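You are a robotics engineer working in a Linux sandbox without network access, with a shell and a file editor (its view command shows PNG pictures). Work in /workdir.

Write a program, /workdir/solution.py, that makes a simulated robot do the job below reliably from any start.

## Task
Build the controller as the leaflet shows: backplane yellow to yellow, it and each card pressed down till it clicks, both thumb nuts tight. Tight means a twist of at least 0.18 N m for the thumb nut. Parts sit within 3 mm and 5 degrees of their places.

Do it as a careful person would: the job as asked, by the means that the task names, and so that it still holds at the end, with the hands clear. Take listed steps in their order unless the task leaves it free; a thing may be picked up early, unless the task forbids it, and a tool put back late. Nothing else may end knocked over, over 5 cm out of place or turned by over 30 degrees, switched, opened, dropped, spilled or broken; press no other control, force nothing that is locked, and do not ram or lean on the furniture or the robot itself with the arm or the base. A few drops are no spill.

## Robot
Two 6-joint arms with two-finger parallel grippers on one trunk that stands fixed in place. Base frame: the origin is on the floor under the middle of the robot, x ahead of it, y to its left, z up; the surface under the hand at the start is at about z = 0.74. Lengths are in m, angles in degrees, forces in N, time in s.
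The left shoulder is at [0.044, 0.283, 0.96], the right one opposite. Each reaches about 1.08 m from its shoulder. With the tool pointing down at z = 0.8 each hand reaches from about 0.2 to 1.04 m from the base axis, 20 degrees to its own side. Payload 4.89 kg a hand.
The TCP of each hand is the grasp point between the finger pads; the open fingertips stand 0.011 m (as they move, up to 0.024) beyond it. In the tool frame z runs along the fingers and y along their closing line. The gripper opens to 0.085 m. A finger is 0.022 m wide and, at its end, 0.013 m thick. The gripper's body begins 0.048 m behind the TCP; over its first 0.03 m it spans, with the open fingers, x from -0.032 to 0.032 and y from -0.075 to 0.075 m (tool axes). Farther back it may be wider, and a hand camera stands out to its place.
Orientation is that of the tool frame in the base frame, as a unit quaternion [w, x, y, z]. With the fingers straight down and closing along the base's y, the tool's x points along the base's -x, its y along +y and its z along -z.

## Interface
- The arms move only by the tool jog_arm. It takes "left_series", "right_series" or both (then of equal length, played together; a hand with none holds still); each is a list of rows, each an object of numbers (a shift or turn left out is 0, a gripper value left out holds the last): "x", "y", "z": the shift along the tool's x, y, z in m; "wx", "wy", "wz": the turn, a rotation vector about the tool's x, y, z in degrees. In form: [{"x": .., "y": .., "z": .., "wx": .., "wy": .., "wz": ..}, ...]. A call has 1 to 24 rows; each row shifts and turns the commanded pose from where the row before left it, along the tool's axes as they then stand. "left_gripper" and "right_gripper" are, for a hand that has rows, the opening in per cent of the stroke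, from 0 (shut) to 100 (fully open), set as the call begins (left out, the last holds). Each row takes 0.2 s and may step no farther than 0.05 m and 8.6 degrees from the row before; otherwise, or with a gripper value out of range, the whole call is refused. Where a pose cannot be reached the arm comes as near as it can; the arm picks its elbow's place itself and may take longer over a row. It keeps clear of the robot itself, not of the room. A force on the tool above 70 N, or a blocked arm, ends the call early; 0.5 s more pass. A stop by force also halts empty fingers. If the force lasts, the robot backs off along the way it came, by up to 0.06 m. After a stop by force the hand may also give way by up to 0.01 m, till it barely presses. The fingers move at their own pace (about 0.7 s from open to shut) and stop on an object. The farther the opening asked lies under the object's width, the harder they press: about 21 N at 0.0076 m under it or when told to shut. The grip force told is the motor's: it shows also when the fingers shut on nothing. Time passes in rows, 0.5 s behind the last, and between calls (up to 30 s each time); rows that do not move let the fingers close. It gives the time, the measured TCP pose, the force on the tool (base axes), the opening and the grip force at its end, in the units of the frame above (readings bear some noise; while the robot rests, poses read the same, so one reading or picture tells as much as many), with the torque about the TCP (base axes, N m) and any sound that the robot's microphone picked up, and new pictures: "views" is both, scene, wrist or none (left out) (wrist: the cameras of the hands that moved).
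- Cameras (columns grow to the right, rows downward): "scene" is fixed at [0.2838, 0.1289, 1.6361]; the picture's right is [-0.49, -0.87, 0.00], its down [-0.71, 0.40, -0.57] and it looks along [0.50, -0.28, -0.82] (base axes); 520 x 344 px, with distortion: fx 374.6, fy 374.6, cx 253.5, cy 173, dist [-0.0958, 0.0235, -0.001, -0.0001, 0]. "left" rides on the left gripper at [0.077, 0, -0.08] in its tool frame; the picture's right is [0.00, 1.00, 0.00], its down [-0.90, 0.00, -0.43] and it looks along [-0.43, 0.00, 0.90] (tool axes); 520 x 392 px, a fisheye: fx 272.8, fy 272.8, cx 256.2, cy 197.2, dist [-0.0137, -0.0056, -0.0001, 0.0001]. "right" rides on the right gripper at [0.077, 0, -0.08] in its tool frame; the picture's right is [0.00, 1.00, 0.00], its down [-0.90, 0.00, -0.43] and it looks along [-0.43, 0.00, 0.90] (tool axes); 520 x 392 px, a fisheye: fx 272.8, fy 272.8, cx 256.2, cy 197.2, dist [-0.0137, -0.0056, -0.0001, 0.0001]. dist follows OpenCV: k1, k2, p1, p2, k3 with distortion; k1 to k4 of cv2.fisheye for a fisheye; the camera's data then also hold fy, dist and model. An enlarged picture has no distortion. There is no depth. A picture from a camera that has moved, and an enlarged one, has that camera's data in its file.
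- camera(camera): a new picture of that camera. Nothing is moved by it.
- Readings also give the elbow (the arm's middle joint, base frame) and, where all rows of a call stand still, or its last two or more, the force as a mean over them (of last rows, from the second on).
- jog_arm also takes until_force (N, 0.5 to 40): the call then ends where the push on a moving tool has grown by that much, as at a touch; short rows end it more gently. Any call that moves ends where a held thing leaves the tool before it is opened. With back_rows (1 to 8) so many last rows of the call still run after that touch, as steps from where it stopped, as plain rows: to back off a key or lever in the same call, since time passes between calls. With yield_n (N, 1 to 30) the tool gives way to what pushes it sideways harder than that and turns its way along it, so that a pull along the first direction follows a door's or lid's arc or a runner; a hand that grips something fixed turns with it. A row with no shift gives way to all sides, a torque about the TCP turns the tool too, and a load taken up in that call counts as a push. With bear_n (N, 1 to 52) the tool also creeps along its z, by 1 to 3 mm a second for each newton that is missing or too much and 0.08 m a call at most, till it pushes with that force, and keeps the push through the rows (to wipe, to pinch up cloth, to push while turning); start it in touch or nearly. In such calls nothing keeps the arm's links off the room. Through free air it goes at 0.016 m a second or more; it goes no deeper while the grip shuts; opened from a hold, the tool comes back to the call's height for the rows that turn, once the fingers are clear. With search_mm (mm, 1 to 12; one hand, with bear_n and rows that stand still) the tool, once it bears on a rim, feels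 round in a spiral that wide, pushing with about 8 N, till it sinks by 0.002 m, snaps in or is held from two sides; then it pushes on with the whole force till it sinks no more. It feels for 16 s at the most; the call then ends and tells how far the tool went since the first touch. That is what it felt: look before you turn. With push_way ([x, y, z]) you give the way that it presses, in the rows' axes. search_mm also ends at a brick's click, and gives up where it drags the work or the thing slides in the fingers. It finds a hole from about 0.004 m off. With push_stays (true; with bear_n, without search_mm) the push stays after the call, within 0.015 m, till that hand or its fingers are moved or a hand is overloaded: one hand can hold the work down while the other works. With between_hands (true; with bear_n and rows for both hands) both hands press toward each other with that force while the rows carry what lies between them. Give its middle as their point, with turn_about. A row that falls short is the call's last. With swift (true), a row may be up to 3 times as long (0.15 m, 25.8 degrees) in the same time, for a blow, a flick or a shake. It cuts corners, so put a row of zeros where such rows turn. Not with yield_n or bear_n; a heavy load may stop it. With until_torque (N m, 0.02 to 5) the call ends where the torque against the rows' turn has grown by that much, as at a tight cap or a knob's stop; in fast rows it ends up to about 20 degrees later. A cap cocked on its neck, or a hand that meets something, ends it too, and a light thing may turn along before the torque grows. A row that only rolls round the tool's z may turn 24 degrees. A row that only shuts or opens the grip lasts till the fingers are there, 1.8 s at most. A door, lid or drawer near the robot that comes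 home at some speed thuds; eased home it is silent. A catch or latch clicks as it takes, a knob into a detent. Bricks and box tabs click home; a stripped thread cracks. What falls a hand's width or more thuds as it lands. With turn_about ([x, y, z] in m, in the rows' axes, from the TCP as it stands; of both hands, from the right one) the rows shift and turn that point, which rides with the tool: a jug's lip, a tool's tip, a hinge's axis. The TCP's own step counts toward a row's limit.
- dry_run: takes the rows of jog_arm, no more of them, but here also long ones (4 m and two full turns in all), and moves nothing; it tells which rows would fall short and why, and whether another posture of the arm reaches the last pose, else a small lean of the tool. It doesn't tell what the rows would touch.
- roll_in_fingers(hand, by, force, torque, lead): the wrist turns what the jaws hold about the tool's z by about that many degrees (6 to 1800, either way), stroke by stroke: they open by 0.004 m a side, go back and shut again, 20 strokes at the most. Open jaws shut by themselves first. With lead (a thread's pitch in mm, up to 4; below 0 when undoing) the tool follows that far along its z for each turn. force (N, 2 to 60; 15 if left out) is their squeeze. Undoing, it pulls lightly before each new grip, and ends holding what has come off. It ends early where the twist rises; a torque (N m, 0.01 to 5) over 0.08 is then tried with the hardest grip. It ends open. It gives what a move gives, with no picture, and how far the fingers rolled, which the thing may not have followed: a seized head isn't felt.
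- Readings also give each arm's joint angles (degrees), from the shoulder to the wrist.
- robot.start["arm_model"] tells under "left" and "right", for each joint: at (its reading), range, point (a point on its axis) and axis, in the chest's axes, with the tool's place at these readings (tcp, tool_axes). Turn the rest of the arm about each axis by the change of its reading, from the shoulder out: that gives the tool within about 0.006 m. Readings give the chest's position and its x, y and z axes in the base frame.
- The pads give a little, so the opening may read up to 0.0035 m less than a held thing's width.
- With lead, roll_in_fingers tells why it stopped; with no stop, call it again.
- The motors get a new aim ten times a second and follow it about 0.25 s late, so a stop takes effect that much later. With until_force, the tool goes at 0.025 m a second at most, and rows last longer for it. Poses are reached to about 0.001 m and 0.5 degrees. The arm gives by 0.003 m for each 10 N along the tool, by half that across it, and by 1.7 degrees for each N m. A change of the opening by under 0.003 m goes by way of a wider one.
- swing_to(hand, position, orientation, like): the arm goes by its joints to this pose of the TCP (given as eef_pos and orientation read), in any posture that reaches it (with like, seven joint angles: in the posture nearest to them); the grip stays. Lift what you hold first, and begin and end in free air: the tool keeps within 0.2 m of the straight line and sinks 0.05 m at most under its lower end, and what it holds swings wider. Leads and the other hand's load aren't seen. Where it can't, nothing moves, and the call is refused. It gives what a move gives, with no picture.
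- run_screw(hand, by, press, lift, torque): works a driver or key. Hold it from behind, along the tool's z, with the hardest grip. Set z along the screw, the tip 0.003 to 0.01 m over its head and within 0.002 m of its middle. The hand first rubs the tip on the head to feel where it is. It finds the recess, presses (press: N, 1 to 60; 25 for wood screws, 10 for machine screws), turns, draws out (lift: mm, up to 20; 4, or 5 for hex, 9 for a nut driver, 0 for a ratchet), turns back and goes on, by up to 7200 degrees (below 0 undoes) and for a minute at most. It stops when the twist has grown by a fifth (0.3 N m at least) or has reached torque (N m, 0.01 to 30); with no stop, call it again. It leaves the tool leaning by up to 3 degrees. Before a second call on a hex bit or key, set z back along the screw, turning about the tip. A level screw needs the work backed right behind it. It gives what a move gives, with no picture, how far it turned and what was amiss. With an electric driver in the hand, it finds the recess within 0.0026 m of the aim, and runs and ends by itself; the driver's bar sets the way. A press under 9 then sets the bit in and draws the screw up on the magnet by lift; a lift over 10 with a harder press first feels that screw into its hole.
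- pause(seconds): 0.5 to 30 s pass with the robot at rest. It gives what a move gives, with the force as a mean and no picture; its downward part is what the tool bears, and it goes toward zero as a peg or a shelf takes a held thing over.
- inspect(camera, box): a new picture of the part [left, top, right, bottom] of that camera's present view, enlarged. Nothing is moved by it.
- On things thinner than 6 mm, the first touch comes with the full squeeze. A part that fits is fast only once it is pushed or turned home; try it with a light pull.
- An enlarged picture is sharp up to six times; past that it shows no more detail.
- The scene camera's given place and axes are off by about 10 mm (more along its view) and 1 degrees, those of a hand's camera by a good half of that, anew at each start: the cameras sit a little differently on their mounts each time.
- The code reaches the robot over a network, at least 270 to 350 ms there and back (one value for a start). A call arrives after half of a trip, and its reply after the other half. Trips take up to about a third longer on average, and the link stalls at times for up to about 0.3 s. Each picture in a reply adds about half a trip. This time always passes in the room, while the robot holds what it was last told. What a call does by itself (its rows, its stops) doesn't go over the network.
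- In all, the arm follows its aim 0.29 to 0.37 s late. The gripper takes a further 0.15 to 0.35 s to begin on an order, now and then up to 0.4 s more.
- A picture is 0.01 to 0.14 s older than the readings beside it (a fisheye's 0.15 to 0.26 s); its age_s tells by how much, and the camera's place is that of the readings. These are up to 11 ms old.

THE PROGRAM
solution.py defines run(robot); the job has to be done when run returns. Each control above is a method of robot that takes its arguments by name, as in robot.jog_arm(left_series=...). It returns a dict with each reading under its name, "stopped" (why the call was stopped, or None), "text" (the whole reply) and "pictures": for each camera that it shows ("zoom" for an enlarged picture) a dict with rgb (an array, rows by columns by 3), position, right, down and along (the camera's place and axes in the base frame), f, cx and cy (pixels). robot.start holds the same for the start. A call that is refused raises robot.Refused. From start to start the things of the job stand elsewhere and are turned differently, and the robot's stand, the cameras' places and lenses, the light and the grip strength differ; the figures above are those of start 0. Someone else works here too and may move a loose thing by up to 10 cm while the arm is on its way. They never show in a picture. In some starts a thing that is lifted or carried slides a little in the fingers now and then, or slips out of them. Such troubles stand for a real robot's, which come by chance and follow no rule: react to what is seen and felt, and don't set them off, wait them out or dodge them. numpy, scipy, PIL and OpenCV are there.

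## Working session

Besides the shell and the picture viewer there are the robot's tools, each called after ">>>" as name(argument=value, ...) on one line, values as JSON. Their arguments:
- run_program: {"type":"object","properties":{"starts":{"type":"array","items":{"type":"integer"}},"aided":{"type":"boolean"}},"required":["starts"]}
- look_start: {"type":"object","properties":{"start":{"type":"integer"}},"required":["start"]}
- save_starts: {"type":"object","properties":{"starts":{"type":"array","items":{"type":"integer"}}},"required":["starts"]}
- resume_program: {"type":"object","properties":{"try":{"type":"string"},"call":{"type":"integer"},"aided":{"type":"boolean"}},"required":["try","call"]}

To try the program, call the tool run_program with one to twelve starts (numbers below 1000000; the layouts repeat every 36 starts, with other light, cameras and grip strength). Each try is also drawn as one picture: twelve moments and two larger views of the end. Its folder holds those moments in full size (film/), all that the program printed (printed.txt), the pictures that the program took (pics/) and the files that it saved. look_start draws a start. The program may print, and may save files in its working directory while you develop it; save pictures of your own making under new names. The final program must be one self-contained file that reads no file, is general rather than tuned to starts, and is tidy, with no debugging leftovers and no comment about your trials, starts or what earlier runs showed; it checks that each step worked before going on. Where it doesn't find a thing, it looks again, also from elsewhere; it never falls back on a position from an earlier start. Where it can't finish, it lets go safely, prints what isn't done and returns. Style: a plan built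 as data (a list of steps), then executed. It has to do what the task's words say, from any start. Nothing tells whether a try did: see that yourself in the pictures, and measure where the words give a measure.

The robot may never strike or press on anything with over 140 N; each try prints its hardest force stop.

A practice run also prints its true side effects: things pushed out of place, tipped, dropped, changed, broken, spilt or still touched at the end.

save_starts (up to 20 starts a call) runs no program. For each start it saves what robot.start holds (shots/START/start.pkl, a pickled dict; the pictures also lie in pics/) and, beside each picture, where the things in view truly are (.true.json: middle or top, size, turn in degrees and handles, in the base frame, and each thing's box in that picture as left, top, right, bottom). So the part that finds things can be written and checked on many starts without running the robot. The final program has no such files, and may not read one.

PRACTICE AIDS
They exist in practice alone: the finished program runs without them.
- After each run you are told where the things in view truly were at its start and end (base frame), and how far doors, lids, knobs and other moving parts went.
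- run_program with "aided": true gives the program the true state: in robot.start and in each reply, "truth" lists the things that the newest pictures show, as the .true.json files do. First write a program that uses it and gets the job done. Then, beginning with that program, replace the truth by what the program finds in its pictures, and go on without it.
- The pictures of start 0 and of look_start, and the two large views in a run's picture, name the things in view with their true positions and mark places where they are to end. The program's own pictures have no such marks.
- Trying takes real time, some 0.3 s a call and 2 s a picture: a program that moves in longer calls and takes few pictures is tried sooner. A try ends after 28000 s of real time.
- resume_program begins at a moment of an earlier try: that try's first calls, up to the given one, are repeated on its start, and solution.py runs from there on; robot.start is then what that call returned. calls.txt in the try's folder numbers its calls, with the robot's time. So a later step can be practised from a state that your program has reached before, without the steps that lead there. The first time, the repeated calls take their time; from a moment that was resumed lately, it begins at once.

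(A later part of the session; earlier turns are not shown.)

```bash
cd /workdir; cat src/e_planning.py src/f_plan.py src/g_bench.py src/z_run.py
```

```text
# ---------------------------------------------------------------- room to move

OVERHEAD = TABLE + 140
BENCH_TOP = Thing("table", Shape([box(2000, 2000, (-50, 0))], spacing=4000), pose(z=TABLE))


def gap(boxes, others, frame):
    """The least distance between two sets of boxes, of which the second lies in that frame."""
    R = frame[:3, :3]
    half, other_half = (boxes[:, 1] - boxes[:, 0])[:, None] / 2, (others[:, 1] - others[:, 0]) / 2
    apart = apply(frame, others.mean(1)) - boxes.mean(1)[:, None]
    along_own = np.abs(apart) - half - other_half @ np.abs(R).T
    along_other = np.abs(apart @ R) - other_half - half @ np.abs(R)
    return float(np.maximum(along_own.max(2), along_other.max(2)).min())


def clearance(boxes, frame, things):
    back = inv(frame)
    return min((gap(boxes, thing.shape.boxes, back @ thing.place) for thing in things), default=np.inf)


def finger_boxes(opening):
    inner, tip = opening / 2, fingertip(opening)
    return np.array(mirrored("y", box(7, (inner, inner + 7), (tip - 4, tip)),
                             box(11, (inner, inner + 13), (tip - 38, tip - 4))))


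def hand_boxes(opening):
    inner, tip = opening / 2, fingertip(opening)
    return np.array([box(20, inner + 20, (-50, tip - 34)), box(15, inner + 38, (-50, tip - 42)),
                     box(20, 76, (-120, -42)), box(38, 45, (-240, -48)), box((-56, 102), 25, (-125, -72))])


def wrist_boxes(side, T):
    wrist, knuckle, end, elbow = posture(side, T).joints
    points = [wrist, knuckle, (knuckle + end) / 2, end, 0.8 * end + 0.2 * elbow]
    return np.array([[point - 56, point + 56] for point in points])


def has_room(side, T, opening, things, finger_room, hand_room):
    return (clearance(hand_boxes(opening), T, things + [BENCH_TOP]) > hand_room
            and clearance(finger_boxes(opening), T, things) > finger_room
            and clearance(wrist_boxes(side, T), np.eye(4), things + [BENCH_TOP]) > 8)


def strain(side, T, rise):
    """How near the arm is to its limits, at this pose and that much above it."""
    arms = posture(side, T), posture(side, raised(T, rise))
    if not all(arm.possible() for arm in arms):
        return np.inf
    return max(0.25 * max(0, 45 - arm.spare) + 0.2 * max(0, abs(arm.roll) - 140) + 0.01 * abs(arm.roll) for arm in arms)


def passable(side, T, load, wall):
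    """The pose nearest to T at which the hand and its load are over all things, within reach and off the wall."""
    bodies = [(np.r_[finger_boxes(0), hand_boxes(STROKE)], np.eye(4))] + [(t.shape.boxes, t.pose) for t in load]
    lowest = min(apply(T @ frame, corners(b))[:, 2].min() for boxes, frame in bodies for b in boxes)
    T = raised(T, max(0.0, OVERHEAD - lowest))
    for _ in range(60):
        if posture(side, T).spare > 6 and all(clearance(boxes, T @ frame, wall) > 6 for boxes, frame in bodies):
            break
        back = (SHOULDER[side] - T[:3, 3])[:2]
        T = pose(*back * 4 / norm(back)) @ T
    return T


# ---------------------------------------------------------------- the plan

@dataclass(frozen=True)
class Hold:
    """How a kind of thing is gripped."""
    grips: tuple        # x, y, z of the fingertips and yaw of the tool in the thing's frame
    width: float        # of the thing there
    opening: float      # of the fingers as they come
    release: float      # of the fingers as they go
    rise: float         # the way straight up that frees the thing
    lean: int           # the most that the tool may lean about its closing line
    spins: tuple = (0,)  # yaws that leave the thing as it was


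@dataclass(frozen=True)
class Step:
    """A part and its seat in the cage."""
    name: str
    shape: Shape
    hold: Hold
    x: float
    z: float
    entry: float        # the height over the seat at which it begins to slide in
    finish: str         # "click", "rest" or "screw"

    @property
    def lean(self):
        return 0 if self.finish == "screw" else self.hold.lean


def either_way(*points):
    return tuple((*point, yaw) for point in points for yaw in (90, -90))


BY_CONNECTORS = Hold(either_way((0, -2, 2.8)), 38.3, 43, 43, 95, 25)
BY_CARD_HANDLE = Hold(either_way((0, 0, 75)), 12.2, 26, 13.2, 90, 40)
BY_FAN_HANDLE = Hold(either_way((0, 0, 82)), 11.9, 26, 16, 95, 35)
BY_FILTER_SIDE = Hold(either_way((0, 30, 70), (0, -30, 70)), 7.9, 26, 12, 95, 35)
ACROSS_BAR = Hold(((-28, 0, 1, 0), (-50, 0, 1, 0)), 18.2, 30, 28, 25, 30, (0, 180))
ACROSS_NUT = Hold(((0, 0, 1.5, 0),), 26.6, 42, 40, 25, 50, tuple(range(0, 360, 20)))
BY_RAIL = Hold(tuple((x, y, 44, yaw) for x in (-14, 14) for y in (-52.2, 52.2) for yaw in (0, 180)),
               11.6, 28, 28, 25, 25)

ON_CONNECTOR = Hold(either_way((14, -6, 11.2)), 0, 0, 0, 25, 25)
ON_HANDLE = Hold(either_way((0, 0, 86.6)), 0, 0, 0, 25, 35)

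PLAN = [
    Step("backplane", BACKPLANE, BY_CONNECTORS, -28, 11, 4, "click"),
    *(Step(f"{name} card", CARDS[name], BY_CARD_HANDLE, slot, 14.5, 38, "click")
      for name, slot in zip(("red", "blue", "white", "green", "green", "yellow"), CARD_SLOTS)),
    Step("air filter", FILTER, BY_FILTER_SIDE, FILTER_SLOT, 8, 51, "rest"),
    Step("fan cassette", FAN, BY_FAN_HANDLE, FAN_SLOT, 8, 51, "rest"),
    Step("retaining bar", BAR, ACROSS_BAR, 0, 102, 16, "rest"),
    *(Step("thumb nut", NUT, ACROSS_NUT, x, 118, 0, "screw") for x in (-STUD, STUD)),
]


# ---------------------------------------------------------------- the bench

ON_TABLE = (5, 5, 0.7, 0.15, 0.15, 3)
RAKE_GAP = 8


def on_table(T):
    return pose(*T[:2, 3], TABLE, yaw_of(T))


def cells(points):
    """The indices in the maps of the bench of these points."""
    index = np.rint((points[..., :2] - BENCH[0, 0]) / CELL).astype(int)
    return tuple(np.moveaxis(np.clip(index, 0, np.array(BENCH.shape[:2]) - 1), -1, 0))


def block(thing, margin=0):
    """A solid block around the thing."""
    return Thing(thing.name, Shape([thing.shape.bounds + [[-margin], [margin]]], spacing=400), thing.place)


def covered(things):
    """A map of the table under the things."""
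    mask = np.zeros(BENCH.shape[:2], np.uint8)
    for thing in things:
        rows, columns = cells(apply(thing.place, corners(thing.shape.bounds)))
        cv2.fillConvexPoly(mask, cv2.convexHull(np.c_[columns, rows].astype(np.int32)), 1)
    return mask > 0


def footprint(shape, inset=0):
    (x0, y0, _), (x1, y1, _) = shape.bounds + [[inset], [-inset]]
    return np.array(spots(np.linspace(x0, x1, 9), np.linspace(y0, y1, 3), 0))


def grasp_of(grip, lean, width):
    """The tool's pose with the lowest corner of the fingertips at the height of the grip."""
    x, y, z, yaw = grip
    c, s = np.cos(np.radians(lean)), abs(np.sin(np.radians(lean)))
    return pose(x, y, z + max(9 * c + 7 * s, 5 * c + 11 * s), yaw) @ DOWN @ turn(y=lean) @ pose(z=9 - fingertip(width))


@dataclass
class Move:
    """A way to take a thing to a goal: "carry" it, "drag" it in the grip or "rake" it with open fingers."""
    manner: str
    thing: Thing
    hold: Hold
    side: str
    spin: float
    grasp: np.ndarray
    effort: float
    goal: np.ndarray = None


class Bench:
    """What lies where, and how it can be reached."""

    def __init__(self):
        self.cage = Thing("cage", CAGE)
        self.parts = [Thing(step.name, step.shape, step=step) for step in PLAN]
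        self.sought = [self.cage, Thing("card rack", LOADED_RACK), Thing("cassette stand", LOADED_STAND),
                       *(part for part in self.parts if part.shape in (BACKPLANE, BAR, NUT))]
        self.things, self.wall, self.table = [], [], None
        self.caution = 0

    def others(self, *things):
        return [other for other in self.things + self.wall if other not in things]

    def loose(self):
        return [thing for thing in self.things if thing.step and not thing.holder]

    def to_do(self):
        return [part for part in self.parts if part.holder is not self.cage]

    @contextlib.contextmanager
    def supposing(self, thing, place, without=()):
        before = thing.pose, self.things
        thing.pose, self.things = place, [other for other in self.things if other not in without]
        try:
            yield
        finally:
            thing.pose, self.things = before

    # ---- seeing

    def find(self, views, thing):
        """Searches the table for the thing. Tells whether it is there."""
        own = [part for part in self.things if part.holder is thing]
        others, before = self.others(thing, *own, *self.wall), thing.pose
        for score, thing.pose in search(views, thing.shape, others):
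            if score > 0.6 and clearance(thing.shape.boxes, thing.pose, others) > -8:
                fit(views, {thing: ON_TABLE}, others + own + [thing], (7, 5, 4, 3, 2, 2))
                if recognised(views, thing, others + own + [thing]):
                    thing.pose = on_table(thing.pose)
                    return True
        thing.pose = before
        return False

    def survey(self, views):
        """Looks for all that is still sought, and maps the table once all is found."""
        for thing in list(self.sought):
            if self.find(views, thing):
                self.sought.remove(thing)
                self.things.append(thing)
                if thing.shape is LOADED_RACK:
                    self.unpack(views, thing, RACK, RACK_SLOTS, list(CARDS.values()), (0, 180))
                elif thing.shape is LOADED_STAND:
                    self.unpack(views, thing, STAND, STAND_SLOTS, (FAN, FILTER), (0,))
        if not self.sought:
            self.map_table(views)

    def unpack(self, views, holder, empty, slots, kinds, spins):
        """Tells by their colours which parts stand in the holder's slots, and which way they face."""
        parts = [part for part in self.parts if part.shape in kinds]
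        places, trials = [pose(slot, 0, HOLDER_FLOOR) for slot in slots], []
        for holder.pose in [holder.pose @ pose(yaw=spin) for spin in spins]:
            matches = np.array([[colour_match(views, replace(part, pose=place, holder=holder), self.things)
                                 for place in places] for part in parts])
            rows, columns = linear_sum_assignment(matches, maximize=True)
            trials.append((matches[rows, columns].sum(), holder.pose, columns))
        _, holder.pose, columns = max(trials, key=lambda trial: trial[0])
        holder.shape = empty
        for part, column in zip(parts, columns):
            part.pose, part.holder = places[column], holder
        self.things += parts

    def map_table(self, views):
        """Maps the free table, and takes whatever stands behind it, such as the leaflet, for a sloping wall."""
        blocks = [block(thing, 10) for thing in self.things]
        bare = bench_map(views, blocks, 0, lambda view, pixels: sample(view.likeness("bare"), pixels) - 0.4)
        foreign = cv2.morphologyEx((bare < 0).astype(np.uint8), cv2.MORPH_OPEN, np.ones((3, 3)))
        _, labels, stats, _ = cv2.connectedComponentsWithStats(foreign)
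        foreign = (labels > 0) & (stats[labels, cv2.CC_STAT_AREA] > 250)
        labels = cv2.connectedComponents((~foreign).astype(np.uint8), connectivity=4)[1]
        begun = np.cumsum((bare > 0.3) | covered(self.things), axis=0) > 0
        self.table = (labels == labels[cells(self.cage.pose[:3, 3])]) & begun
        inland = cv2.erode(self.table.astype(np.uint8), np.ones((1, 21)))
        behind = foreign & (np.cumsum(inland, axis=0) > 60)
        front = np.where(behind, BENCH[..., 0], 1400).min(0).reshape(-1, 10).min(1)
        usual = median_filter(front, 5)
        boxes = [box((x + back, x + 300), (y, y + 10 * CELL), (0, top))
                 for x, y in zip(np.clip(front, usual - 15, usual), BENCH[0, ::10, 1])
                 for back, top in ((-4, 50), (25, 130), (70, 270))]
        self.wall = [Thing("wall", Shape(boxes, spacing=400), pose(z=TABLE))]

    # ---- reaching

    def fits(self, move, place, opening, things):
        """Whether the arm can hold the thing at that place. In a slot or a seat the hand has less room."""
        T = place @ move.grasp
        room = (3 + self.caution,) * 2 if place[2, 3] < TABLE + 3 else (-1.5, 3)
        return (all(posture(move.side, raised(T, up)).possible(self.caution) for up in (0, move.hold.rise))
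                and has_room(move.side, T, opening, things, *room))

    def takes(self, thing, hold, lean, things, manner="carry"):
        """The ways to grip the thing where it lies, the easiest first."""
        moves = []
        for side, spin, grip, angle in itertools.product(SIDES, hold.spins, hold.grips, range(-lean, lean + 1, 5)):
            grasp = grasp_of(grip, angle, hold.width)
            effort = abs(angle) + 0.4 * abs(grip[0]) + strain(side, thing.place @ pose(yaw=spin) @ grasp, hold.rise)
            if effort < np.inf:
                moves.append(Move(manner, thing, hold, side, spin, grasp, effort))
        return (move for move in sorted(moves, key=lambda move: move.effort)
                if self.fits(move, thing.place @ pose(yaw=move.spin), hold.opening, things))

    def easiest(self, takes, goal, things):
        """The easiest move that begins with one of the takes and ends at the goal."""
        moves = [replace(take, goal=end, effort=take.effort + strain(take.side, end @ take.grasp, take.hold.rise))
                 for take in takes for end in (goal @ pose(yaw=spin) for spin in take.hold.spins)]
        return next((move for move in sorted(moves, key=lambda move: move.effort)
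                     if move.effort < np.inf and self.fits(move, move.goal, move.hold.release, things)), None)

    def seat(self, part):
        return self.cage.pose @ pose(part.step.x, 0, part.step.z)

    def route(self, part, later=False):
        """The move that takes the part straight to its seat, now or later, when the cage is full."""
        things = self.others(part)
        full = [Thing("cage", FULL_CAGE, self.cage.pose)] if later and part is not self.parts[0] else []
        takes = self.takes(part, part.step.hold, part.step.lean, things + full)
        return self.easiest(takes, self.seat(part), things)

    def can_take(self, part):
        return any(self.takes(part, part.step.hold, part.step.hold.lean, self.others(part)))

    def can_seat(self, part):
        if part.holder:
            return bool(self.route(part))
        seated, hold = replace(part, pose=self.seat(part)), replace(part.step.hold, opening=part.step.hold.release)
        return any(self.takes(seated, hold, part.step.lean, self.others(part)))

    def out_of_reach(self, likely=None):
        """A part that cannot be got at or got into its seat with the cage where it is."""
        for part in sorted(self.to_do(), key=lambda part: part is not likely):
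            if not (self.can_seat(part) and (part not in self.loose() or self.can_take(part) or self.raking(part))):
                return part
        return None

    # ---- making room

    def staging(self, part, keep_free=()):
        """The move that lays a loose part on a free spot from which it can go straight to its seat."""
        things = self.others(part) + list(keep_free)
        takes = list(itertools.islice(self.takes(part, part.step.hold, part.step.hold.lean, self.others(part)), 8))
        room = cv2.distanceTransform((self.table & ~covered(things)).astype(np.uint8), cv2.DIST_L2, 3) * CELL
        middles, candidates = BENCH[::6, ::6].reshape(-1, 2), []
        reach = np.min([np.linalg.norm(middles - shoulder[:2], axis=1) for shoulder in SHOULDER.values()], 0)
        effort = np.linalg.norm(middles - part.pose[:2, 3], axis=1) + 4 * np.maximum(0, reach - 820)
        for yaw in range(0, part.step.hold.spins[1:2] and part.step.hold.spins[1] or 360, 20) if takes else ():
            free = room[cells(middles[:, None] + apply(pose(yaw=yaw), footprint(part.shape))[:, :2])].min(1)
            candidates += [(effort[k] + 12 * max(0, 55 - free[k]), *middles[k], yaw)
                           for k in np.flatnonzero((free > 24) & (reach < 900))]
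        for _, x, y, yaw in sorted(candidates)[:800]:
            move = self.easiest(takes, pose(x, y, TABLE, yaw), things)
            if move:
                with self.supposing(part, move.goal):
                    if keep_free or self.route(part, later=True):
                        return move
        return None

    def raking(self, part):
        """The move that pulls the bar across the table, with the open fingers behind it, to where it can be gripped."""
        things = self.others(part)
        for way in (1, -1) if part.shape is BAR else ():
            hold = Hold(either_way((0, -(20 + RAKE_GAP) * way, 1.5)), STROKE, STROKE, STROKE, 25, 40)
            takes = list(itertools.islice(self.takes(part, hold, hold.lean, things, "rake"), 6))
            for pull, skew in itertools.product(range(20, 160, 12), (0, 0.25, -0.25, 0.5, -0.5)) if takes else ():
                track = [part.pose @ pose(skew * far, way * far) for far in (pull / 2, pull, pull + RAKE_GAP)]
                if min(clearance(BAR.boxes, place, things) for place in track[:2]) < 6:
                    continue
                with self.supposing(part, track[1]):
                    move = self.can_take(part) and self.easiest(takes, track[2], things)
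                if move:
                    return move
        return None

    def dragging(self):
        """The next move toward a place of the cage that serves: its drag, or that of a part out of its way."""
        cage, loose = self.cage, self.loose()
        fixed = [thing for thing in self.others(cage, *loose) if thing.holder is not cage]
        solid = block(cage)
        least = min(8.0, clearance(solid.shape.boxes, cage.pose, fixed) - 1)
        shifts, likely = sorted(itertools.product(range(-160, 161, 20), repeat=2), key=norm)[1:], None
        for overhang, shift in itertools.product((-10, 25), shifts):
            track = [replace(solid, pose=pose(*np.multiply(shift, share)) @ cage.pose) for share in (1, 0.7, 0.4, 0.1)]
            if (not self.table[cells(apply(track[0].pose, footprint(CAGE, overhang)))].all()
                    or min(clearance(solid.shape.boxes, on.pose, fixed) for on in track) < least):
                continue
            blocking = [part for part in loose if clearance(part.shape.boxes, part.pose, track)
                        < min(18, clearance(part.shape.boxes, part.pose, [solid]) - 1)]
            with self.supposing(cage, track[0].pose, without=blocking):
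                likely = self.out_of_reach(likely)
            if likely:
                continue
            takes = self.takes(cage, BY_RAIL, BY_RAIL.lean, self.others(cage), "drag")
            move = self.easiest(takes, track[0].pose, fixed)
            move = move and blocking and self.staging(blocking[0], track) or not blocking and move
            if move:
                return move
        return None

    def preparation(self):
        """The next move that has to be made before the cage is filled, if any. It leaves some reach to spare."""
        self.caution = 4
        moves = (self.staging(part) or self.raking(part) for part in self.loose() if not self.route(part, later=True))
        move = self.out_of_reach() and self.dragging() or next(filter(None, moves), None)
        self.caution = 0
        return move


def run(robot):
    job = Job(robot)
    try:
        job.build()
    except Trouble as trouble:
        print(f"Stopped: {trouble}.")
    left = [part.name for part in job.bench.to_do()]
    print("Not done: " + ", ".join(left) if left else "The controller is built.")
```

```bash
cd /workdir; cat src/h_job.py
```

```text
# ---------------------------------------------------------------- the job

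PARK = {"right": pose(520, -480, 1050) @ DOWN, "left": pose(520, 480, 1050) @ DOWN}
LOOKOUTS = ({"right": ((760, -260), (760, -520)), "left": ((760, 260), (760, 0))},
            {"left": ((680, -120), (840, 130)), "right": ((840, -130), (840, -400), (660, -620))})
HOVER, PRESS, STIFFNESS = 25, 8.0, 2.3
MISSES = ((0, 0), (0, 0), (0.8, 0), (-0.8, 0), (0, 1.2), (0, -1.2))


class Job:
    """Carries out the plan."""

    def __init__(self, robot):
        self.robot, self.bench = robot, Bench()
        self.sounds = collections.Counter()
        self.arms = {side: Arm(robot, side, self.sounds) for side in SIDES}
        self.arm = self.arms["left"]
        self.lenses = {side: View(arm, robot.start["pictures"][side]) for side, arm in self.arms.items()}

    @property
    def load(self):
        return [thing for thing in self.bench.things if thing.holder is self.arm]

    @property
    def latched(self):
        """How many latches hold, by what has been heard."""
        return self.sounds["snap"] - self.sounds["pop"]

    # ---- moving

    def travel(self, target, opening=None):
        """Goes up, and over all things to above the target."""
        arm = self.arm
        way = [passable(arm.side, T, self.load, self.bench.wall) for T in [arm.T] + between(arm.side, arm.T, target)]
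        if norm(offset(arm.T, way[0])) > 1:
            arm.move(way[0], step=20)
        arm.move(*way[1:], rest=2, opening=opening)

    def creep(self, target, force=6.0):
        """Goes slowly to a pose near things."""
        if not self.arm.move(target, step=5.0, angle=2.0, rest=2, until_force=force):
            raise Trouble("something is in the way")

    def use(self, side):
        """Parks the other arm."""
        if self.arm.side != side:
            self.travel(PARK[self.arm.side])
        self.arm = self.arms[side]

    # ---- looking

    def wide_view(self):
        return View(self.arm, self.arm.listen(self.robot.camera(camera=self.arm.side))["pictures"][self.arm.side])

    def enlarged(self, middle, size):
        left, top = np.clip(np.subtract(middle, size / 2), 0, (520 - size, 392 - size)).astype(int).tolist()
        reply = self.robot.inspect(camera=self.arm.side, box=[left, top, left + size, top + size])
        return View(self.arm, self.arm.listen(reply)["pictures"]["zoom"])

    def close_up(self, thing, margin):
        """An enlarged view of the thing and of that much around it."""
        frame = inv(self.arm.T @ self.arm.mount) @ thing.place
        points = apply(frame, corners(thing.shape.bounds + np.outer([-margin, margin], [1, 1, 0])))
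        pixels = np.clip(self.lenses[self.arm.side].project(points), (70, 10), (450, 370))
        size = max(np.ptp(pixels, axis=0).max(), 30000 / norm(points.mean(0)))
        return self.enlarged((pixels.min(0) + pixels.max(0)) / 2, int(min(size, 360)))

    def calibrate(self):
        for shift in (0, 130, 260):
            self.travel(pose(x=shift) @ PARK[self.arm.side], STROKE)
            if calibrate(self.enlarged((256, 197), 340)) > 0.7:
                return
        raise Trouble(f"the {self.arm.side} camera does not show its fingers")

    def survey(self):
        """Calibrates both cameras and finds all things."""
        self.calibrate()
        self.use("right")
        self.calibrate()
        views = []
        for lookouts in LOOKOUTS:
            for side, points in lookouts.items():
                self.use(side)
                for x, y in points:
                    self.travel(pose(x, y, 1050) @ DOWN)
                    views.append(self.wide_view())
                self.arm.table_colour = table_colour([view for view in views if view.arm is self.arm])
            self.bench.survey(views)
            if not self.bench.sought:
                return
        raise Trouble("can't find the " + ", ".join(thing.name for thing in self.bench.sought))

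    def settle(self, view, thing, span, doubt=ON_TABLE):
        """Fits a thing that stands on the table to the view. Tells whether it is recognised there."""
        things, before = self.bench.things, thing.pose
        match(view, thing, things, (span, span, 0, 0, 0, 0 if thing.shape is NUT else span / 3), doubt)
        there = recognised([view], thing, things)
        thing.pose = on_table(thing.pose) if there else before
        return there

    def locate(self, thing, span=12):
        """Corrects the place of a thing that stands on the table, and looks around if it isn't there."""
        if not self.settle(self.close_up(thing, span + 10), thing, span):
            self.look_for(thing)
            raise Trouble(f"the {thing.name} lay elsewhere")

    def look_for(self, thing):
        """Searches for the thing from above and around its last place."""
        views = []
        for shifts in (((-60, -70), (-60, 70)), ((30, 0), (-150, 0)), ((0, -220), (0, 220))):
            for shift in shifts:
                self.travel(pose(*thing.place[:2, 3] + shift, 1030) @ DOWN)
                views.append(self.wide_view())
            if self.bench.find(views, thing):
                return
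        raise Trouble(f"can't find the {thing.name}")

    def check_grip(self, view, part):
        """Corrects the pose of the held part. The pads leave it free only in their own plane."""
        closing = np.abs(part.pose[1, :3]) > 0.7
        doubt = np.r_[np.where(closing, 0.3, 2.0), np.where(closing, 1.0, 0.25)]
        fit([view], {part: doubt}, self.bench.things, (8, 6, 4, 3, 2, 2))

    # ---- taking

    def hover_over(self, move):
        """Brings the fingers over the thing. Gives the pose for the grip."""
        bench, thing, opening = self.bench, move.thing, move.hold.opening

        def place():
            return thing.place @ pose(yaw=move.spin)

        self.use(move.side)
        self.travel(place() @ move.grasp, opening)
        self.locate(thing.holder or thing)
        if not bench.fits(move, place(), opening, bench.others(thing)):
            raise Trouble(f"the {thing.name} needs another grip")
        self.travel(place() @ move.grasp)
        self.creep(raised(place() @ move.grasp, HOVER))
        if thing.holder:
            match(self.close_up(thing, 10), thing, bench.things, (3, 3, 0, 0, 0, 0), (1.5, 1.5, 0.7, 0.3, 0.5, 0.5))
        else:
            self.locate(thing, 4)
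        self.arm.move(raised(place() @ move.grasp, HOVER))
        return place() @ move.grasp

    def reach_for(self, move):
        target = self.hover_over(move)
        if self.arm.feel(target, 4, 2.5):
            raise Trouble(f"the fingers don't get around the {move.thing.name}")

    def grasp(self, move):
        self.reach_for(move)
        arm, thing = self.arm, move.thing
        arm.grip(0)
        if not -4 < arm.width - move.hold.width < 2:
            arm.grip(move.hold.opening)
            raise Trouble(f"the fingers missed the {thing.name}")
        thing.pose = thing.pose @ pose(yaw=move.spin)
        thing.hand_to(arm)
        thing.pose = inv(move.grasp)

    def let_go(self, thing, opening, holder=None):
        self.arm.grip(opening)
        thing.hand_to(holder)
        self.arm.move(raised(self.arm.T, HOVER), step=8)

    # ---- putting

    def lay_down(self, move, goal):
        target = goal @ inv(move.thing.pose)
        self.travel(target)
        self.creep(raised(target, 8))
        self.arm.feel(raised(target, -4), 3, 1.5)
        self.let_go(move.thing, move.hold.opening)
        move.thing.pose = on_table(move.thing.pose)

    def ease(self, latched):
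        """Presses down by small steps and gives way sideways. Tells whether nothing snapped or held it up."""
        arm = self.arm
        for _ in range(9):
            if self.latched > latched or arm.force[2] > PRESS:
                return False
            aside = arm.force[:2] * 0.2 * (1 - 1 / max(1, norm(arm.force[:2])))
            arm.move(pose(*aside, -0.7) @ arm.T, rest=3)
        return True

    def slide_down(self, floor, entry):
        """Lowers the hand till a latch snaps or it is held up. Gives the height that it then has over the floor."""
        arm, latched = self.arm, self.latched
        for height, step in ((entry - 6, 1.5), (10, 4), (-6, 1.2)):
            while arm.T[2, 3] > floor + height + 0.1 and self.latched <= latched:
                if arm.feel(raised(arm.T, floor + height - arm.T[2, 3]), 3, step) and not self.ease(latched):
                    return arm.T[2, 3] + max(0, arm.force[2]) / STIFFNESS - floor
        return arm.T[2, 3] - floor

    def insert(self, part, holder, seat, entry, click=False):
        """Slides the held part down to its seat in the holder."""
        arm = self.arm

        def target(miss=(0, 0)):
            return holder.pose @ pose(*miss) @ seat @ inv(part.pose)

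        self.travel(target())
        self.locate(holder)
        self.travel(target())
        for miss in MISSES:
            self.creep(raised(target(), entry + 6))
            view = self.close_up(part, 35)
            self.settle(view, holder, 3, (2, 2, 0.7, 0.1, 0.1, 0.4))
            self.check_grip(view, part)
            end = target(miss)
            arm.move(raised(end, entry + 6), step=5)
            latched = self.latched
            height = self.slide_down(end[2, 3], entry)
            if self.latched > latched if click else abs(height) < 4:
                return
            arm.move(raised(arm.T, 8), step=3)
        raise Trouble(f"the {part.name} doesn't go in")

    def screw(self):
        """Runs the nut down and tightens it."""
        arm = self.arm
        arm.jog([{"x": 0.0}] * 3, bear_n=5)
        for _ in range(8):
            stop = arm.take(self.robot.roll_in_fingers(hand=arm.side, by=1800, lead=1.0, torque=0.3))["stopped"]
            if stop:
                break
        arm.resync()
        return "torque asked for" in (stop or "")

    def install(self, move):
        """Takes a part to its seat in the cage and makes it fast."""
        part, step, cage = move.thing, move.thing.step, self.bench.cage
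        seat = inv(cage.pose) @ move.goal
        self.grasp(move)
        self.arm.move(raised(self.arm.T, move.hold.rise), step=10)
        self.insert(part, cage, seat, step.entry, step.finish == "click")
        fast = step.finish != "screw" or self.screw()
        self.let_go(part, move.hold.release, cage)
        part.pose = seat
        if not fast:
            raise Trouble(f"the {part.name} isn't fast")

    def secure(self):
        """Presses the seated parts down again, the newest first, while a latch that has let go is still open."""
        bench = self.bench
        seated = [part for part in bench.parts if part.holder is bench.cage and part.step.finish == "click"]
        for part in seated[-2::-1][:1] + seated[::-1]:
            hold = ON_CONNECTOR if part.shape is BACKPLANE else ON_HANDLE
            move = self.latched < len(seated) and next(bench.takes(part, hold, hold.lean, bench.others(part)), None)
            if move:
                target = self.hover_over(move)
                self.creep(raised(target, 5))
                self.slide_down(target[2, 3], 0)
                self.arm.move(raised(self.arm.T, HOVER), step=8)
        self.sounds["snap"] += len(seated) - self.latched

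    def shift(self, move):
        """Takes a thing to another place on the table."""
        thing, arm = move.thing, self.arms[move.side]
        if move.manner == "rake":
            self.reach_for(move)
            pull = (move.goal @ move.grasp - arm.T)[:2, 3]
            arm.feel(pose(*pull) @ arm.T, 8, 5)
            thing.pose = pose(*pull * (1 - RAKE_GAP / norm(pull))) @ thing.pose
            arm.move(raised(arm.T, HOVER), step=8)
            return
        self.grasp(move)
        if move.manner == "drag":
            arm.feel(pose(*(move.goal - thing.place)[:2, 3]) @ arm.T, 20, 5)
            self.let_go(thing, move.hold.release)
            self.locate(thing)
        else:
            arm.move(raised(arm.T, move.hold.rise), step=10)
            self.lay_down(move, move.goal)

    # ---- the whole

    def advance(self):
        """Makes the next move: one that makes room, or the next step of the plan."""
        self.secure()
        bench, part = self.bench, self.bench.to_do()[0]
        move = bench.preparation() if part is bench.parts[0] else None
        if move:
            return self.shift(move)
        move = bench.route(part)
        if move:
            return self.install(move)
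        move = part in bench.loose() and (bench.staging(part) or bench.raking(part)) or bench.dragging()
        if not move:
            raise Trouble(f"the {part.name} is out of reach")
        self.shift(move)

    def build(self):
        self.survey()
        troubles = 0
        while self.bench.to_do() and troubles < 6:
            try:
                self.advance()
            except Trouble as trouble:
                print(f"{trouble}; trying again")
                troubles += 1
                if self.load:
                    raise
                self.arm.move(raised(self.arm.T, HOVER), step=8)
        self.travel(PARK[self.arm.side])
```

```bash
cd /workdir; cat dev/hook.py dev/off.py dev/drops.py dev/plan_all.py; cat tools/build.py tools/bx.sh tools/ed.py; ls runs | tail -40; ls dev
```

```text
# ================================================================ dev hook
import pickle, time, traceback, functools
np.set_printoptions(suppress=True, precision=1, linewidth=200)
DEV = dict(job=None, n=0, t=0, truth=[])
def _state(job):
    def h(t): return None if t.holder is None else t.holder.side if isinstance(t.holder, Arm) else job.bench.things.index(t.holder)
    names = {id(v): k for k, v in globals().items() if isinstance(v, Shape)} | {id(v): f"CARDS['{k}']" for k, v in CARDS.items()}
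    return dict(things=[(t.name, names[id(t.shape)], t.pose.copy(), h(t), job.bench.parts.index(t) if t in job.bench.parts else None) for t in job.bench.things],
                arms={s: (a.T.copy(), a.mount.copy(), a.table_colour, a.width) for s, a in job.arms.items()}, side=job.arm.side)
class _Robot:
    def __init__(s, robot): s.r = robot; s.start = robot.start; s.Refused = robot.Refused; s.calls = 0
    def __getattr__(s, name):
        def call(**kw):
            reply = getattr(s.r, name)(**kw); s.calls += 1
            DEV['t'] = reply.get('time', DEV['t'])
            odd = [l[:170] for l in reply['text'].split('\n') if l.startswith(('heard', 'fingers rolled')) or (l.startswith('stopped') and 'as was asked' not in l)]
            if odd: say('   !', *odd)
            if name in ('camera', 'inspect'):
                t = reply.get('truth'); t = t['things'] if isinstance(t, dict) else t
                DEV['truth'] = t or []
                pic = list(reply['pictures'].values())[0]
                pickle.dump(dict(pic=pic, state=_state(DEV['job']), truth=t, call=s.calls), open(f"view{DEV['n']:03}.pkl", 'wb')); DEV['n'] += 1
            return reply
        return call
def say(*a): print(f"[{DEV['job'].robot.calls} {DEV['t']:.0f}s v{DEV['n'] - 1}]", *a, file=DEV.setdefault('f', open('log.txt', 'a')), flush=True)
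_print = print
def print(*a, **k):
    _print(*a, **k)
    if not k: say('>>', *a)
def err(thing):
    c = apply(thing.place, thing.shape.bounds.mean(0)); best = None
    for t in DEV['truth']:
        if thing.name.split()[0] in t['name'] and (thing.name != 'card rack'):
            d = c - np.array(t['centre']) * 1000
            if best is None or norm(d) < norm(best[0]): best = d, (yaw_of(thing.place) - t['yaw'] + 90) % 180 - 90, t['tilt']
    return '' if best is None else f"err {best[0]} yaw {best[1]:.1f} tilt {best[2]}"
_fit = fit
def fit(views, wanted, things, *a, **k):
    before = {t: t.pose for t in wanted}
    _fit(views, wanted, things, *a, **k)
    if len(views) == 1 and 'mount_doubt' not in k and not DEV.get('quiet'):
        for t in wanted:
            say('  fit', t.name, 'HELD' if isinstance(t.holder, Arm) else '', untwist(inv(before[t]) @ t.pose), f"sup {support(views, t, things):.2f} col {colour_match(views, t, things):.2f}", err(t))
_match = match
def match(view, t, things, *a):
    before = t.pose; DEV['quiet'] = 1; _match(view, t, things, *a); DEV['quiet'] = 0
    say('  fit', t.name, 'HELD' if isinstance(t.holder, Arm) else '', untwist(inv(before) @ t.pose), f"sup {support([view], t, things):.2f} col {colour_match([view], t, things):.2f}", err(t))
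def _trace(cls, name, show):
    f = getattr(cls, name)
    @functools.wraps(f)
    def g(self, *a, **k):
        t0 = time.process_time(); out = f(self, *a, **k); text = show(self, a, out, time.process_time() - t0)
        if text: say(text)
        return out
    setattr(cls, name, g)
def _mv(m):
    if not m: return 'none'
    return f"{m.manner} {m.thing.name} {m.side} lean {180 - tilt_of(m.grasp):.0f} from {m.thing.place[:2, 3].round()} to {m.goal[:2, 3].round()}"
_trace(Bench, 'preparation', lambda s, a, o, t: f"prep {_mv(o)} {t:.0f}s")
_trace(Arm, 'feel', lambda s, a, o, t: o and f"  touch {s.T[2, 3] - a[0][2, 3]:.1f} short F {s.force}")
_trace(Arm, 'grip', lambda s, a, o, t: f"  grip {a[0]} {ft(s)}")
def ft(a): return f"Ft {a.T[:3, :3].T @ a.force} M {a.T[:3, :3].T @ a.read('wrist_torque') * 100} w {a.width:.1f}"
_trace(Job, 'ease', lambda s, a, o, t: f"  ease {o} {ft(s.arm)}")
_trace(Job, 'slide_down', lambda s, a, o, t: f"  down at {o:.1f}")
_trace(Job, 'look_for', lambda s, a, o, t: f"  found {a[0].name} {a[0].pose[:3, 3]}")
_install = Job.install
def _inst(self, move):
    say('==', _mv(move)); pickle.dump(dict(state=_state(self), table=self.bench.table, wall=[w.shape.boxes for w in self.bench.wall]), open(f"state{self.robot.calls:03}.pkl", 'wb'))
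    return _install(self, move)
Job.install = _inst
_init = Job.__init__
def _ini(self, robot):
    DEV['job'] = self; _init(self, _Robot(robot))
Job.__init__ = _ini
"""offline helpers: exec this"""
import pickle,sys,glob,json,time
for f in sorted(glob.glob('/workdir/src/[a-y]*.py')): exec(compile(open(f).read(),f,'exec'))
np.set_printoptions(suppress=True,precision=2,linewidth=170)
sys.path.insert(0,'/workdir/tools')
from mont import mont
class FakeArm:
    def __init__(s,side): s.side=side;s.mount=MOUNT.copy();s.T=pose(520,480 if side=='left' else -480,1050)@DOWN;s.width=85
    place=property(lambda s:s.T)
def load(run):
    L=pickle.load(open(f'/workdir/runs/{run}/log.pkl','rb'));arms={s:FakeArm(s) for s in SIDES};V=[]
    for l in L:
        if l['kind']!='pic':continue
        a=arms[l['side']];p=l['pic'];a.T=l['T'].copy();a.width=l['width'];v=View(a,p);v.tag=l['tag'];v.raw=p['rgb'];V.append(v)
    return arms,V
def layout(n):
    T={}
    for f in glob.glob(f'/workdir/shots/{n%36}/pics/*.true.json'):
        for t in json.load(open(f))['things']:
            c=np.array(t['centre'])*1000;T[(t['name'],round(c[0]),round(c[1]))]=pose(c[0],c[1],round(t['foot_top_z'][0]*1000),t['yaw'])
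    W={}
    for (k,_,_),p in T.items(): W.setdefault(k.replace(' plug-in card',''),[]).append(p)
    return W
def draw(view,shown,things,scale=1,gamma=1):
    im=cv2.resize(view.raw[:,:,::-1],None,fx=scale,fy=scale,interpolation=cv2.INTER_CUBIC).copy()
    if gamma!=1: im=(255*(im/255.)**gamma).astype('uint8')
    for t in shown:
        P=apply(view.frame_of(t),t.shape.pieces);P=(P[:,:1]+(P[:,1:]-P[:,:1])*np.linspace(0,1,3)[:,None]).reshape(-1,3)
        P=P[view.clear(P,things)]
        for u in (view.project(P)+.5)*scale-.5:
            if 0<=u[0]<im.shape[1]-1 and 0<=u[1]<im.shape[0]-1: im[int(u[1]+.5),int(u[0]+.5)]=(255,0,255)
    return im
def bench_of(n):
    """a Bench at the true poses of layout n"""
    W=layout(n);b=Bench();b.sought=[]
    b.cage.pose=W['card cage'][0]
    rack=Thing('card rack',RACK,pose(*(W['white'][0][:2,3]+W['blue'][0][:2,3])/2,740,-90));stand=Thing('stand',STAND,pose(*(W['fan cassette'][0][:2,3]+W['air filter'][0][:2,3])/2,740,-90))
    for p in b.parts:
        p.pose=W[p.name.replace(' card','')].pop()
        if p.shape in (FAN,FILTER): p.hand_to(stand)
        elif 'card' in p.name: p.hand_to(rack);p.pose[1,3]=0
    b.things=[b.cage,rack,stand]+b.parts;b.rack=rack
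    return b
def mapim(b,tag,extra=()):
    im=np.dstack([b.table*150]*3).astype('uint8')
    for w in b.wall:
        for bx in w.shape.boxes[::3]: im[covered([Thing('',Shape([bx]),pose())])]=(0,0,200)
    im[covered(extra)]=(255,160,0);im[covered(b.things)]=(0,200,0)
    im=im[::-1,::-1].copy();cv2.putText(im,str(tag),(4,220),0,.5,(0,255,255));return im
def restore(state):
    arms={s:FakeArm(s) for s in SIDES};b=Bench();b.sought=[];things=[]
    for s,(T,mount,tc,w) in state['arms'].items(): a=arms[s];a.T,a.mount,a.table_colour,a.width=T,mount,tc,w
    for name,shape,p,h,k in state['things']:
        t=b.cage if name=='cage' else b.parts[k] if k is not None else Thing(name,eval(shape));t.pose=p;things.append(t)
    for t,(_,_,_,h,_) in zip(things,state['things']): t.holder=None if h is None else arms[h] if isinstance(h,str) else things[h]
    b.things=things
    return b,arms,arms[state['side']]
def getview(run,n):
    d=pickle.load(open(f'/workdir/runs/{run}/view{n:03}.pkl','rb'));b,arms,arm=restore(d['state'])
    v=View(arm,d['pic']);v.raw=d['pic']['rgb'];v.truth=d['truth'];v.call=d['call']
    return b,v
def getstate(run,n):
    d=pickle.load(open(f'/workdir/runs/{run}/state{n:03}.pkl','rb'));b,arms,arm=restore(d['state'])
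    b.table=d['table'];b.wall=[Thing('wall',Shape(w,spacing=400),pose(z=TABLE)) for w in d['wall']]
    return b,arms
exec(open('/workdir/dev/off.py').read())
import os
def scene(run,n):
    d=pickle.load(open(f'/workdir/runs/{run}/drop{n}.pkl','rb'));V=[]
    for k in d['views']:
        b,v=getview(run,k)
        if V: v.arm=V[0].arm
        V.append(v)
    part=b.parts[d['k']];key=part.name.split()[0]
    ts=[t for v in V for t in v.truth if key in t['name'] and t['centre'][2]>.7 and 'capsule' not in t['name']]
    if key in('green','thumb'): ts=[t for t in ts if all(norm(apply(p.place,p.shape.middle)-np.array(t['centre'])*1000)>8 for p in b.things if p.name==part.name)]
    t=min(ts,key=lambda t:norm(np.array(t['centre'])[:2]*1000-d['at'][:2,3])) if ts else None
    return b,V,part,d['at'],t
def terr(part,T,t):
    if not t: return 'no truth'
    c=apply(T,part.shape.middle)-np.array(t['centre'])*1000
    return f"d {norm(c):.1f} tilt {tilt_of(T):.0f}/{t['tilt']}"
ALL=[f"{f.split('/')[-2][9:]}.{f[-5]}" for f in sorted(glob.glob('/workdir/runs/027_*/drop*.pkl'))]
if __name__=='__main__':
    for a in eval(sys.argv[1]):
        s,n=a.split('.');b,V,part,at,t=scene(f'027_start{s}',n);t0=time.time()
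        P=search_space(V,part.shape,b.things,at[:3,3]);t1=time.time();R=[]
        things=b.things+[part]
        for k,part.pose in enumerate(P):
            fit(V,{part:(6,6,6,8,8,8)},things,(8,6,4,3,2,2))
            R.append((support(V,part,things),colour_match(V,part,things),sum(t.count for t in traces_of(V,[part],things,1))/len(V)/len(part.shape.pieces),k,part.pose))
        pickle.dump((P,R),open(f'/tmp/dr{a}.pkl','wb'))
        R.sort(key=lambda r:-r[0]-.3*r[1])
        print(a,part.name,f'{t1-t0:.0f}+{time.time()-t1:.0f}s',' | '.join(f"{r[0]:.2f} {r[1]:.2f} {r[2]:.2f} #{r[3]} {terr(part,r[4],t)}" for r in R[:2]),flush=True)
exec(open('/workdir/dev/off.py').read())
import os
def prepared(n):
    b=bench_of(n);f=f'/workdir/dev/map{n}.pkl'
    if os.path.exists(f):
        m=pickle.load(open(f,'rb'));b.table=m['table'];b.wall=[Thing('wall',Shape(w,spacing=400),pose(z=TABLE)) for w in m['wall']]
    else:
        x,y=b.rack.pose[:2,3];b.table=(BENCH[...,0]>x-150)&(BENCH[...,1]<y+280)&(BENCH[...,1]>y-900)
        b.wall=[Thing('wall',Shape([box((x+290+k,x+600),(-400,150),(0,t)) for k,t in ((-4,50),(25,130),(70,270))],spacing=400),pose(z=TABLE))];b.table&=~covered(b.wall)
    return b
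def desc(m):
    T=m.thing.place@pose(yaw=m.spin)@m.grasp;lean=round(180-tilt_of(T))
    return f"{m.side[0]}{lean or ''}"
def simulate(n,b=None):
    b=b or prepared(n);t0=time.time();out=[];was=[]
    def do(m):
        was.append(block(m.thing))
        out.append(f"{m.manner} {m.thing.name.split()[-1]} {desc(m)} {(m.goal-m.thing.pose)[:2,3].round()}")
        m.thing.pose=m.goal@pose(yaw=-m.spin)
        if m.manner=='rake': m.thing.pose[:2,3]-=8*(lambda d:d/norm(d))((m.goal-was[-1].pose)[:2,3])
    for k in range(10):
        m=b.preparation()
        if not m:break
        do(m)
    im=mapim(b,n,was);seq=[]
    for p in b.parts:
        m=b.route(p)
        seq.append(desc(m) if m else 'NONE')
        p.pose,p.holder=pose(p.step.x,0,p.step.z),b.cage
    print(n,'; '.join(out),'|',' '.join(seq),f'{time.time()-t0:.0f}s',flush=True);cv2.imwrite(f'/tmp/p{n:02}.png',im)
if __name__=='__main__':
    for n in eval(sys.argv[1]): simulate(n)
import sys,glob
parts=sorted(glob.glob('/workdir/src/*.py'))
open('/workdir/solution.py','w').write((''.join(open(p).read() for p in parts+sys.argv[1:])).rstrip()+'\n')
#!/bin/bash
# build an experiment: all src but z_run + given files
cd /workdir; cat $(ls src/[a-y]*.py) "$@" > solution.py; python3 -c "import solution"
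def sub(p,*pairs):
    p='/workdir/'+p;s=open(p).read()
    for a,b in pairs:
        assert a in s,(p,a)
        s=s.replace(a,b)
    open(p,'w').write(s)
def between_(p,a,b,new):
    p='/workdir/'+p;s=open(p).read();i=s.index(a);j=s.index(b,i) if b else len(s)
    open(p,'w').write(s[:i]+new+s[j:])
021_start117
021_start118
021_start126
021_start128
021_start129
021_start131
021_start136
021_start138
022_start0
022_start1
022_start5
023_start5
024_start0
024_start1
024_start3
024_start4
024_start6
024_start7
025_start11
025_start12
025_start13
025_start14
025_start15
025_start16
025_start3
025_start4
025_start5
025_start6
025_start8
025_start9
026_start14
026_start16
027_start0
027_start1
027_start11
027_start3
027_start5
027_start6
027_start7
027_start9
__pycache__
cal1.py
common.py
drops.py
e4.py
e5.py
ev.py
fit0.py
hook.py
joint.pkl
joint.py
lay.py
lib0.py
map10.pkl
map12.pkl
map18.pkl
map2.pkl
map20.pkl
map21.pkl
map23.pkl
map28.pkl
map3.pkl
map30.pkl
map4.pkl
map5.pkl
map7.pkl
map8.pkl
map9.pkl
meas.py
off.py
plan_all.py
see.py
slides.py
src_ctx4
why.py
x1.py
x2.py
x3.py
x4.py
x5.py
```

```bash
cd /workdir; grep -n "def possible" -A3 dev/src_ctx4/c_arm.py; grep -h -B3 -A3 -i "left the\|slip\|leaves" runs/02[456]*/log.txt | cut -c1-230 | head -70; grep -h "heard" runs/02[4567]*/log.txt | sed 's/.*heard/heard/' | cut -c1-60 | sort | uniq -c | sort -rn | head
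```

```text
23:    def possible(self, caution=0):
24-        return self.spare > 6 + caution and abs(self.roll) < 172.5 - caution / 4
25-
26-
[17 62s v6]   fit backplane  [ 0.3  0.  -0.1 -0.   0.   0.2] sup 0.96 col 0.80 err [-1.7 -0.6 -0.5] yaw -0.4 tilt 0
[21 72s v7]   fit backplane  [-0.1  0.2 -0.1 -0.   0.   0.2] sup 0.97 col 0.92 err [-0.8  0.2 -0.5] yaw -0.2 tilt 0
[24 80s v7]   grip 0 Ft [ 0.  -0.2 -0. ] M [-10.   -2.1   1. ] w 38.2
[27 90s v7]    ! stopped in row 15 (right hand): the held thing left the tool; the commanded pose is now the measured one
[27 90s v7] >> the right arm was held up (stopped in row 15 (right hand): the held thing left the tool; the commanded pose is now the measured one); trying again
[27 90s v7] >> Stopped: the right arm was held up (stopped in row 15 (right hand): the held thing left the tool; the commanded pose is now the measured one).
[27 90s v7] >> Not done: backplane, red card, blue card, white card, green card, green card, yellow card, air filter, fan cassette, retaining bar, thumb nut, thumb nut
--
[18 66s v6]   fit backplane  [ 2.1  0.8  0.9 -0.  -0.1 -0.1] sup 0.88 col 0.99 err [0.4 2.2 0.5] yaw -0.2 tilt 0
[22 76s v7]   fit backplane  [-0.6  0.3  0.3 -0.  -0.2 -0.2] sup 0.83 col 0.74 err [ 0.   1.7 -0.1] yaw -0.3 tilt 0
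[25 84s v7]   grip 0 Ft [ 0.  -0.6 -3.1] M [-19.5  -4.2   1. ] w 38.5
[26 88s v7]    ! stopped in row 11 (right hand): the held thing left the tool; the commanded pose is now the measured one
[26 88s v7] >> the right arm was held up (stopped in row 11 (right hand): the held thing left the tool; the commanded pose is now the measured one); trying again
[26 88s v7] END [ 657.2 -474.3  861.2] 0.3 ['backplane']
[32 105s v7] TRUTH [('backplane', [0.658, -0.475, 0.746], 85.0, 0)]
[32 105s v7] >> Stopped: the right arm was held up (stopped in row 11 (right hand): the held thing left the tool; the commanded pose is now the measured one).
[32 105s v7] >> Not done: backplane, red card, blue card, white card, green card, green card, yellow card, air filter, fan cassette, retaining bar, thumb nut, thumb nut
--
[346 783s v49]   fit card rack  [-0.1 -0.8  0.1 -0.   0.4  0.1] sup 0.95 col 0.35 
[349 789s v50]   fit yellow card  [-0.8  0.   0.4 -0.1  0.6  0.3] sup 0.87 col 0.98 err [0.5 2.4 0.7] yaw 0.4 tilt 1
[352 796s v50]   grip 0 Ft [-0.4 -0.5 -0.1] M [1.6 2.  2.3] w 12.1
[355 803s v50]    ! heard: thud stopped in row 9 (right hand): the held thing left the tool; the commanded pose is now the measured one
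[355 803s v50] >> the right arm was held up (stopped in row 9 (right hand): the held thing left the tool; the commanded pose is now the measured one); trying again
[355 803s v50] END [819.1 -24.8 978.9] 0.0 ['yellow card']
[359 816s v50] TRUTH [('yellow plug-in card', [0.835, 0.016, 0.765], -161.0, 72)]
[359 816s v50] >> Stopped: the right arm was held up (stopped in row 9 (right hand): the held thing left the tool; the commanded pose is now the measured one).
[359 816s v50] >> Not done: yellow card, air filter, fan cassette, retaining bar, thumb nut, thumb nut
--
[48 143s v11]   fit thumb nut  [ 3.2  4.9  0.1 -0.   0.  -0. ] sup 0.80 col 0.98 err [ 0.5  3.6 -0.1] yaw 77.0 tilt 0
[52 152s v12]   fit thumb nut  [ 1.2 -2.2  0.2  0.  -0.   0. ] sup 0.81 col 0.92 err [ 1.7  1.4 -0. ] yaw 77.0 tilt 0
[55 159s v12]   grip 0 Ft [ 0.3 -0.   0.1] M [-1.8  0.6 -1.6] w 26.7
[57 164s v12]    ! stopped in row 7 (right hand): the held thing left the tool; the commanded pose is now the measured one
[57 164s v12] >> the right arm was held up (stopped in row 7 (right hand): the held thing left the tool; the commanded pose is now the measured one); trying again
[57 164s v12] END [ 974.1 -152.4  907.5] 0.1 ['thumb nut']
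[61 174s v12] TRUTH [('thumb nut', [0.989, -0.415, 0.747], 128.0, 180), ('thumb nut', [0.671, -0.13, 0.747], 3.0, 0)]
[61 174s v12] >> Stopped: the right arm was held up (stopped in row 7 (right hand): the held thing left the tool; the commanded pose is now the measured one).
[61 174s v12] >> Not done: backplane, red card, blue card, white card, green card, green card, yellow card, air filter, fan cassette, retaining bar, thumb nut, thumb nut
--
[68 218s v13]   fit backplane  [-1.7 -0.  -0.9 -0.   0.   0.1] sup 0.83 col 0.81 err [ 1.6  1.6 -1.3] yaw -0.1 tilt 0
[72 230s v14]   fit backplane  [ 0.8 -0.3 -2.4 -0.   0.1  0. ] sup 0.92 col 0.97 err [ 1.4  0.8 -2.8] yaw -0.1 tilt 0
[75 237s v14]   grip 0 Ft [ 1.1 -0.3 -0. ] M [ 3.6 -3.5  0. ] w 38.5
[76 240s v14]    ! stopped in row 11 (right hand): the held thing left the tool; the commanded pose is now the measured one
[76 240s v14] >> the right arm was held up (stopped in row 11 (right hand): the held thing left the tool; the commanded pose is now the measured one); trying again
[76 240s v14] END [ 755.7 -488.8  849.1] 0.1 ['backplane']
[81 252s v14] TRUTH [('backplane', [0.758, -0.486, 0.746], -82.0, 0)]
[81 252s v14] >> Stopped: the right arm was held up (stopped in row 11 (right hand): the held thing left the tool; the commanded pose is now the measured one).
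[81 252s v14] >> Not done: backplane, red card, blue card, white card, green card, green card, yellow card, air filter, fan cassette, retaining bar, thumb nut, thumb nut
--
[456 1262s v66]   fit thumb nut  [-0.1 -0.2 -0.1 -0.   0.  -0. ] sup 0.76 col 0.98 err [-0.1 -0.3 -0.3] yaw 39.0 tilt 0
[460 1272s v67]   fit thumb nut  [ 0.9  0.2 -0.1  0.   0.  -0. ] sup 0.83 col 0.97 err [ 0.8 -0.  -0.3] yaw 39.0 tilt 0
[463 1280s v67]   grip 0 Ft [0.3 0.  0.9] M [ 3.  3. -2.] w 26.3
[465 1284s v67]    ! stopped in row 7 (right hand): the held thing left the tool; the commanded pose is now the measured one
[465 1284s v67] >> the right arm was held up (stopped in row 7 (right hand): the held thing left the tool; the commanded pose is now the measured one); trying again
[465 1284s v67] END [ 875.7 -300.5  903.7] 0.1 ['thumb nut']
[469 1295s v67] TRUTH [('thumb nut', [0.714, -0.356, 0.859], 101.0, 0), ('thumb nut', [0.895, -0.275, 0.747], 173.0, 180)]
[469 1295s v67] >> Stopped: the right arm was held up (stopped in row 7 (right hand): the held thing left the tool; the commanded pose is now the measured one).
[469 1295s v67] >> Not done: thumb nut
--
[139 328s v24]   fit card rack  [-0.7 -3.6 -0.3 -0.   0.5  0.3] sup 0.84 col 0.88 
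[142 336s v25]   fit white card  [-0.6 -1.1  0.5  0.1  0.8 -0.3] sup 0.84 col 0.26 err [0.3 0.7 0.8] yaw 0.0 tilt 1
[145 343s v25]   grip 0 Ft [-0.   0.6 -0.2] M [-0. -2. -1.] w 12.0
[146 346s v25]    ! stopped in row 8 (right hand): the held thing left the tool; the commanded pose is now the measured one
[146 346s v25] >> the right arm was held up (stopped in row 8 (right hand): the held thing left the tool; the commanded pose is now the measured one); trying again
[146 346s v25] END [739.6 -85.  902.1] 0.2 ['white card']
[151 357s v25] TRUTH [('white plug-in card', [0.74, -0.086, 0.788], -90.0, 2)]
[151 357s v25] >> Stopped: the right arm was held up (stopped in row 8 (right hand): the held thing left the tool; the commanded pose is now the measured one).
[151 357s v25] >> Not done: white card, green card, green card, yellow card, air filter, fan cassette, retaining bar, thumb nut, thumb nut
    103 heard: snap
     41 heard: pop
     13 heard: thud
      6 heard: snap, snap
      4 heard: pop, pop
      2 heard: thud, thud, thud
      2 heard: thud, thud
      1 heard: thud stopped in row 9 (right hand): the held thing le
```

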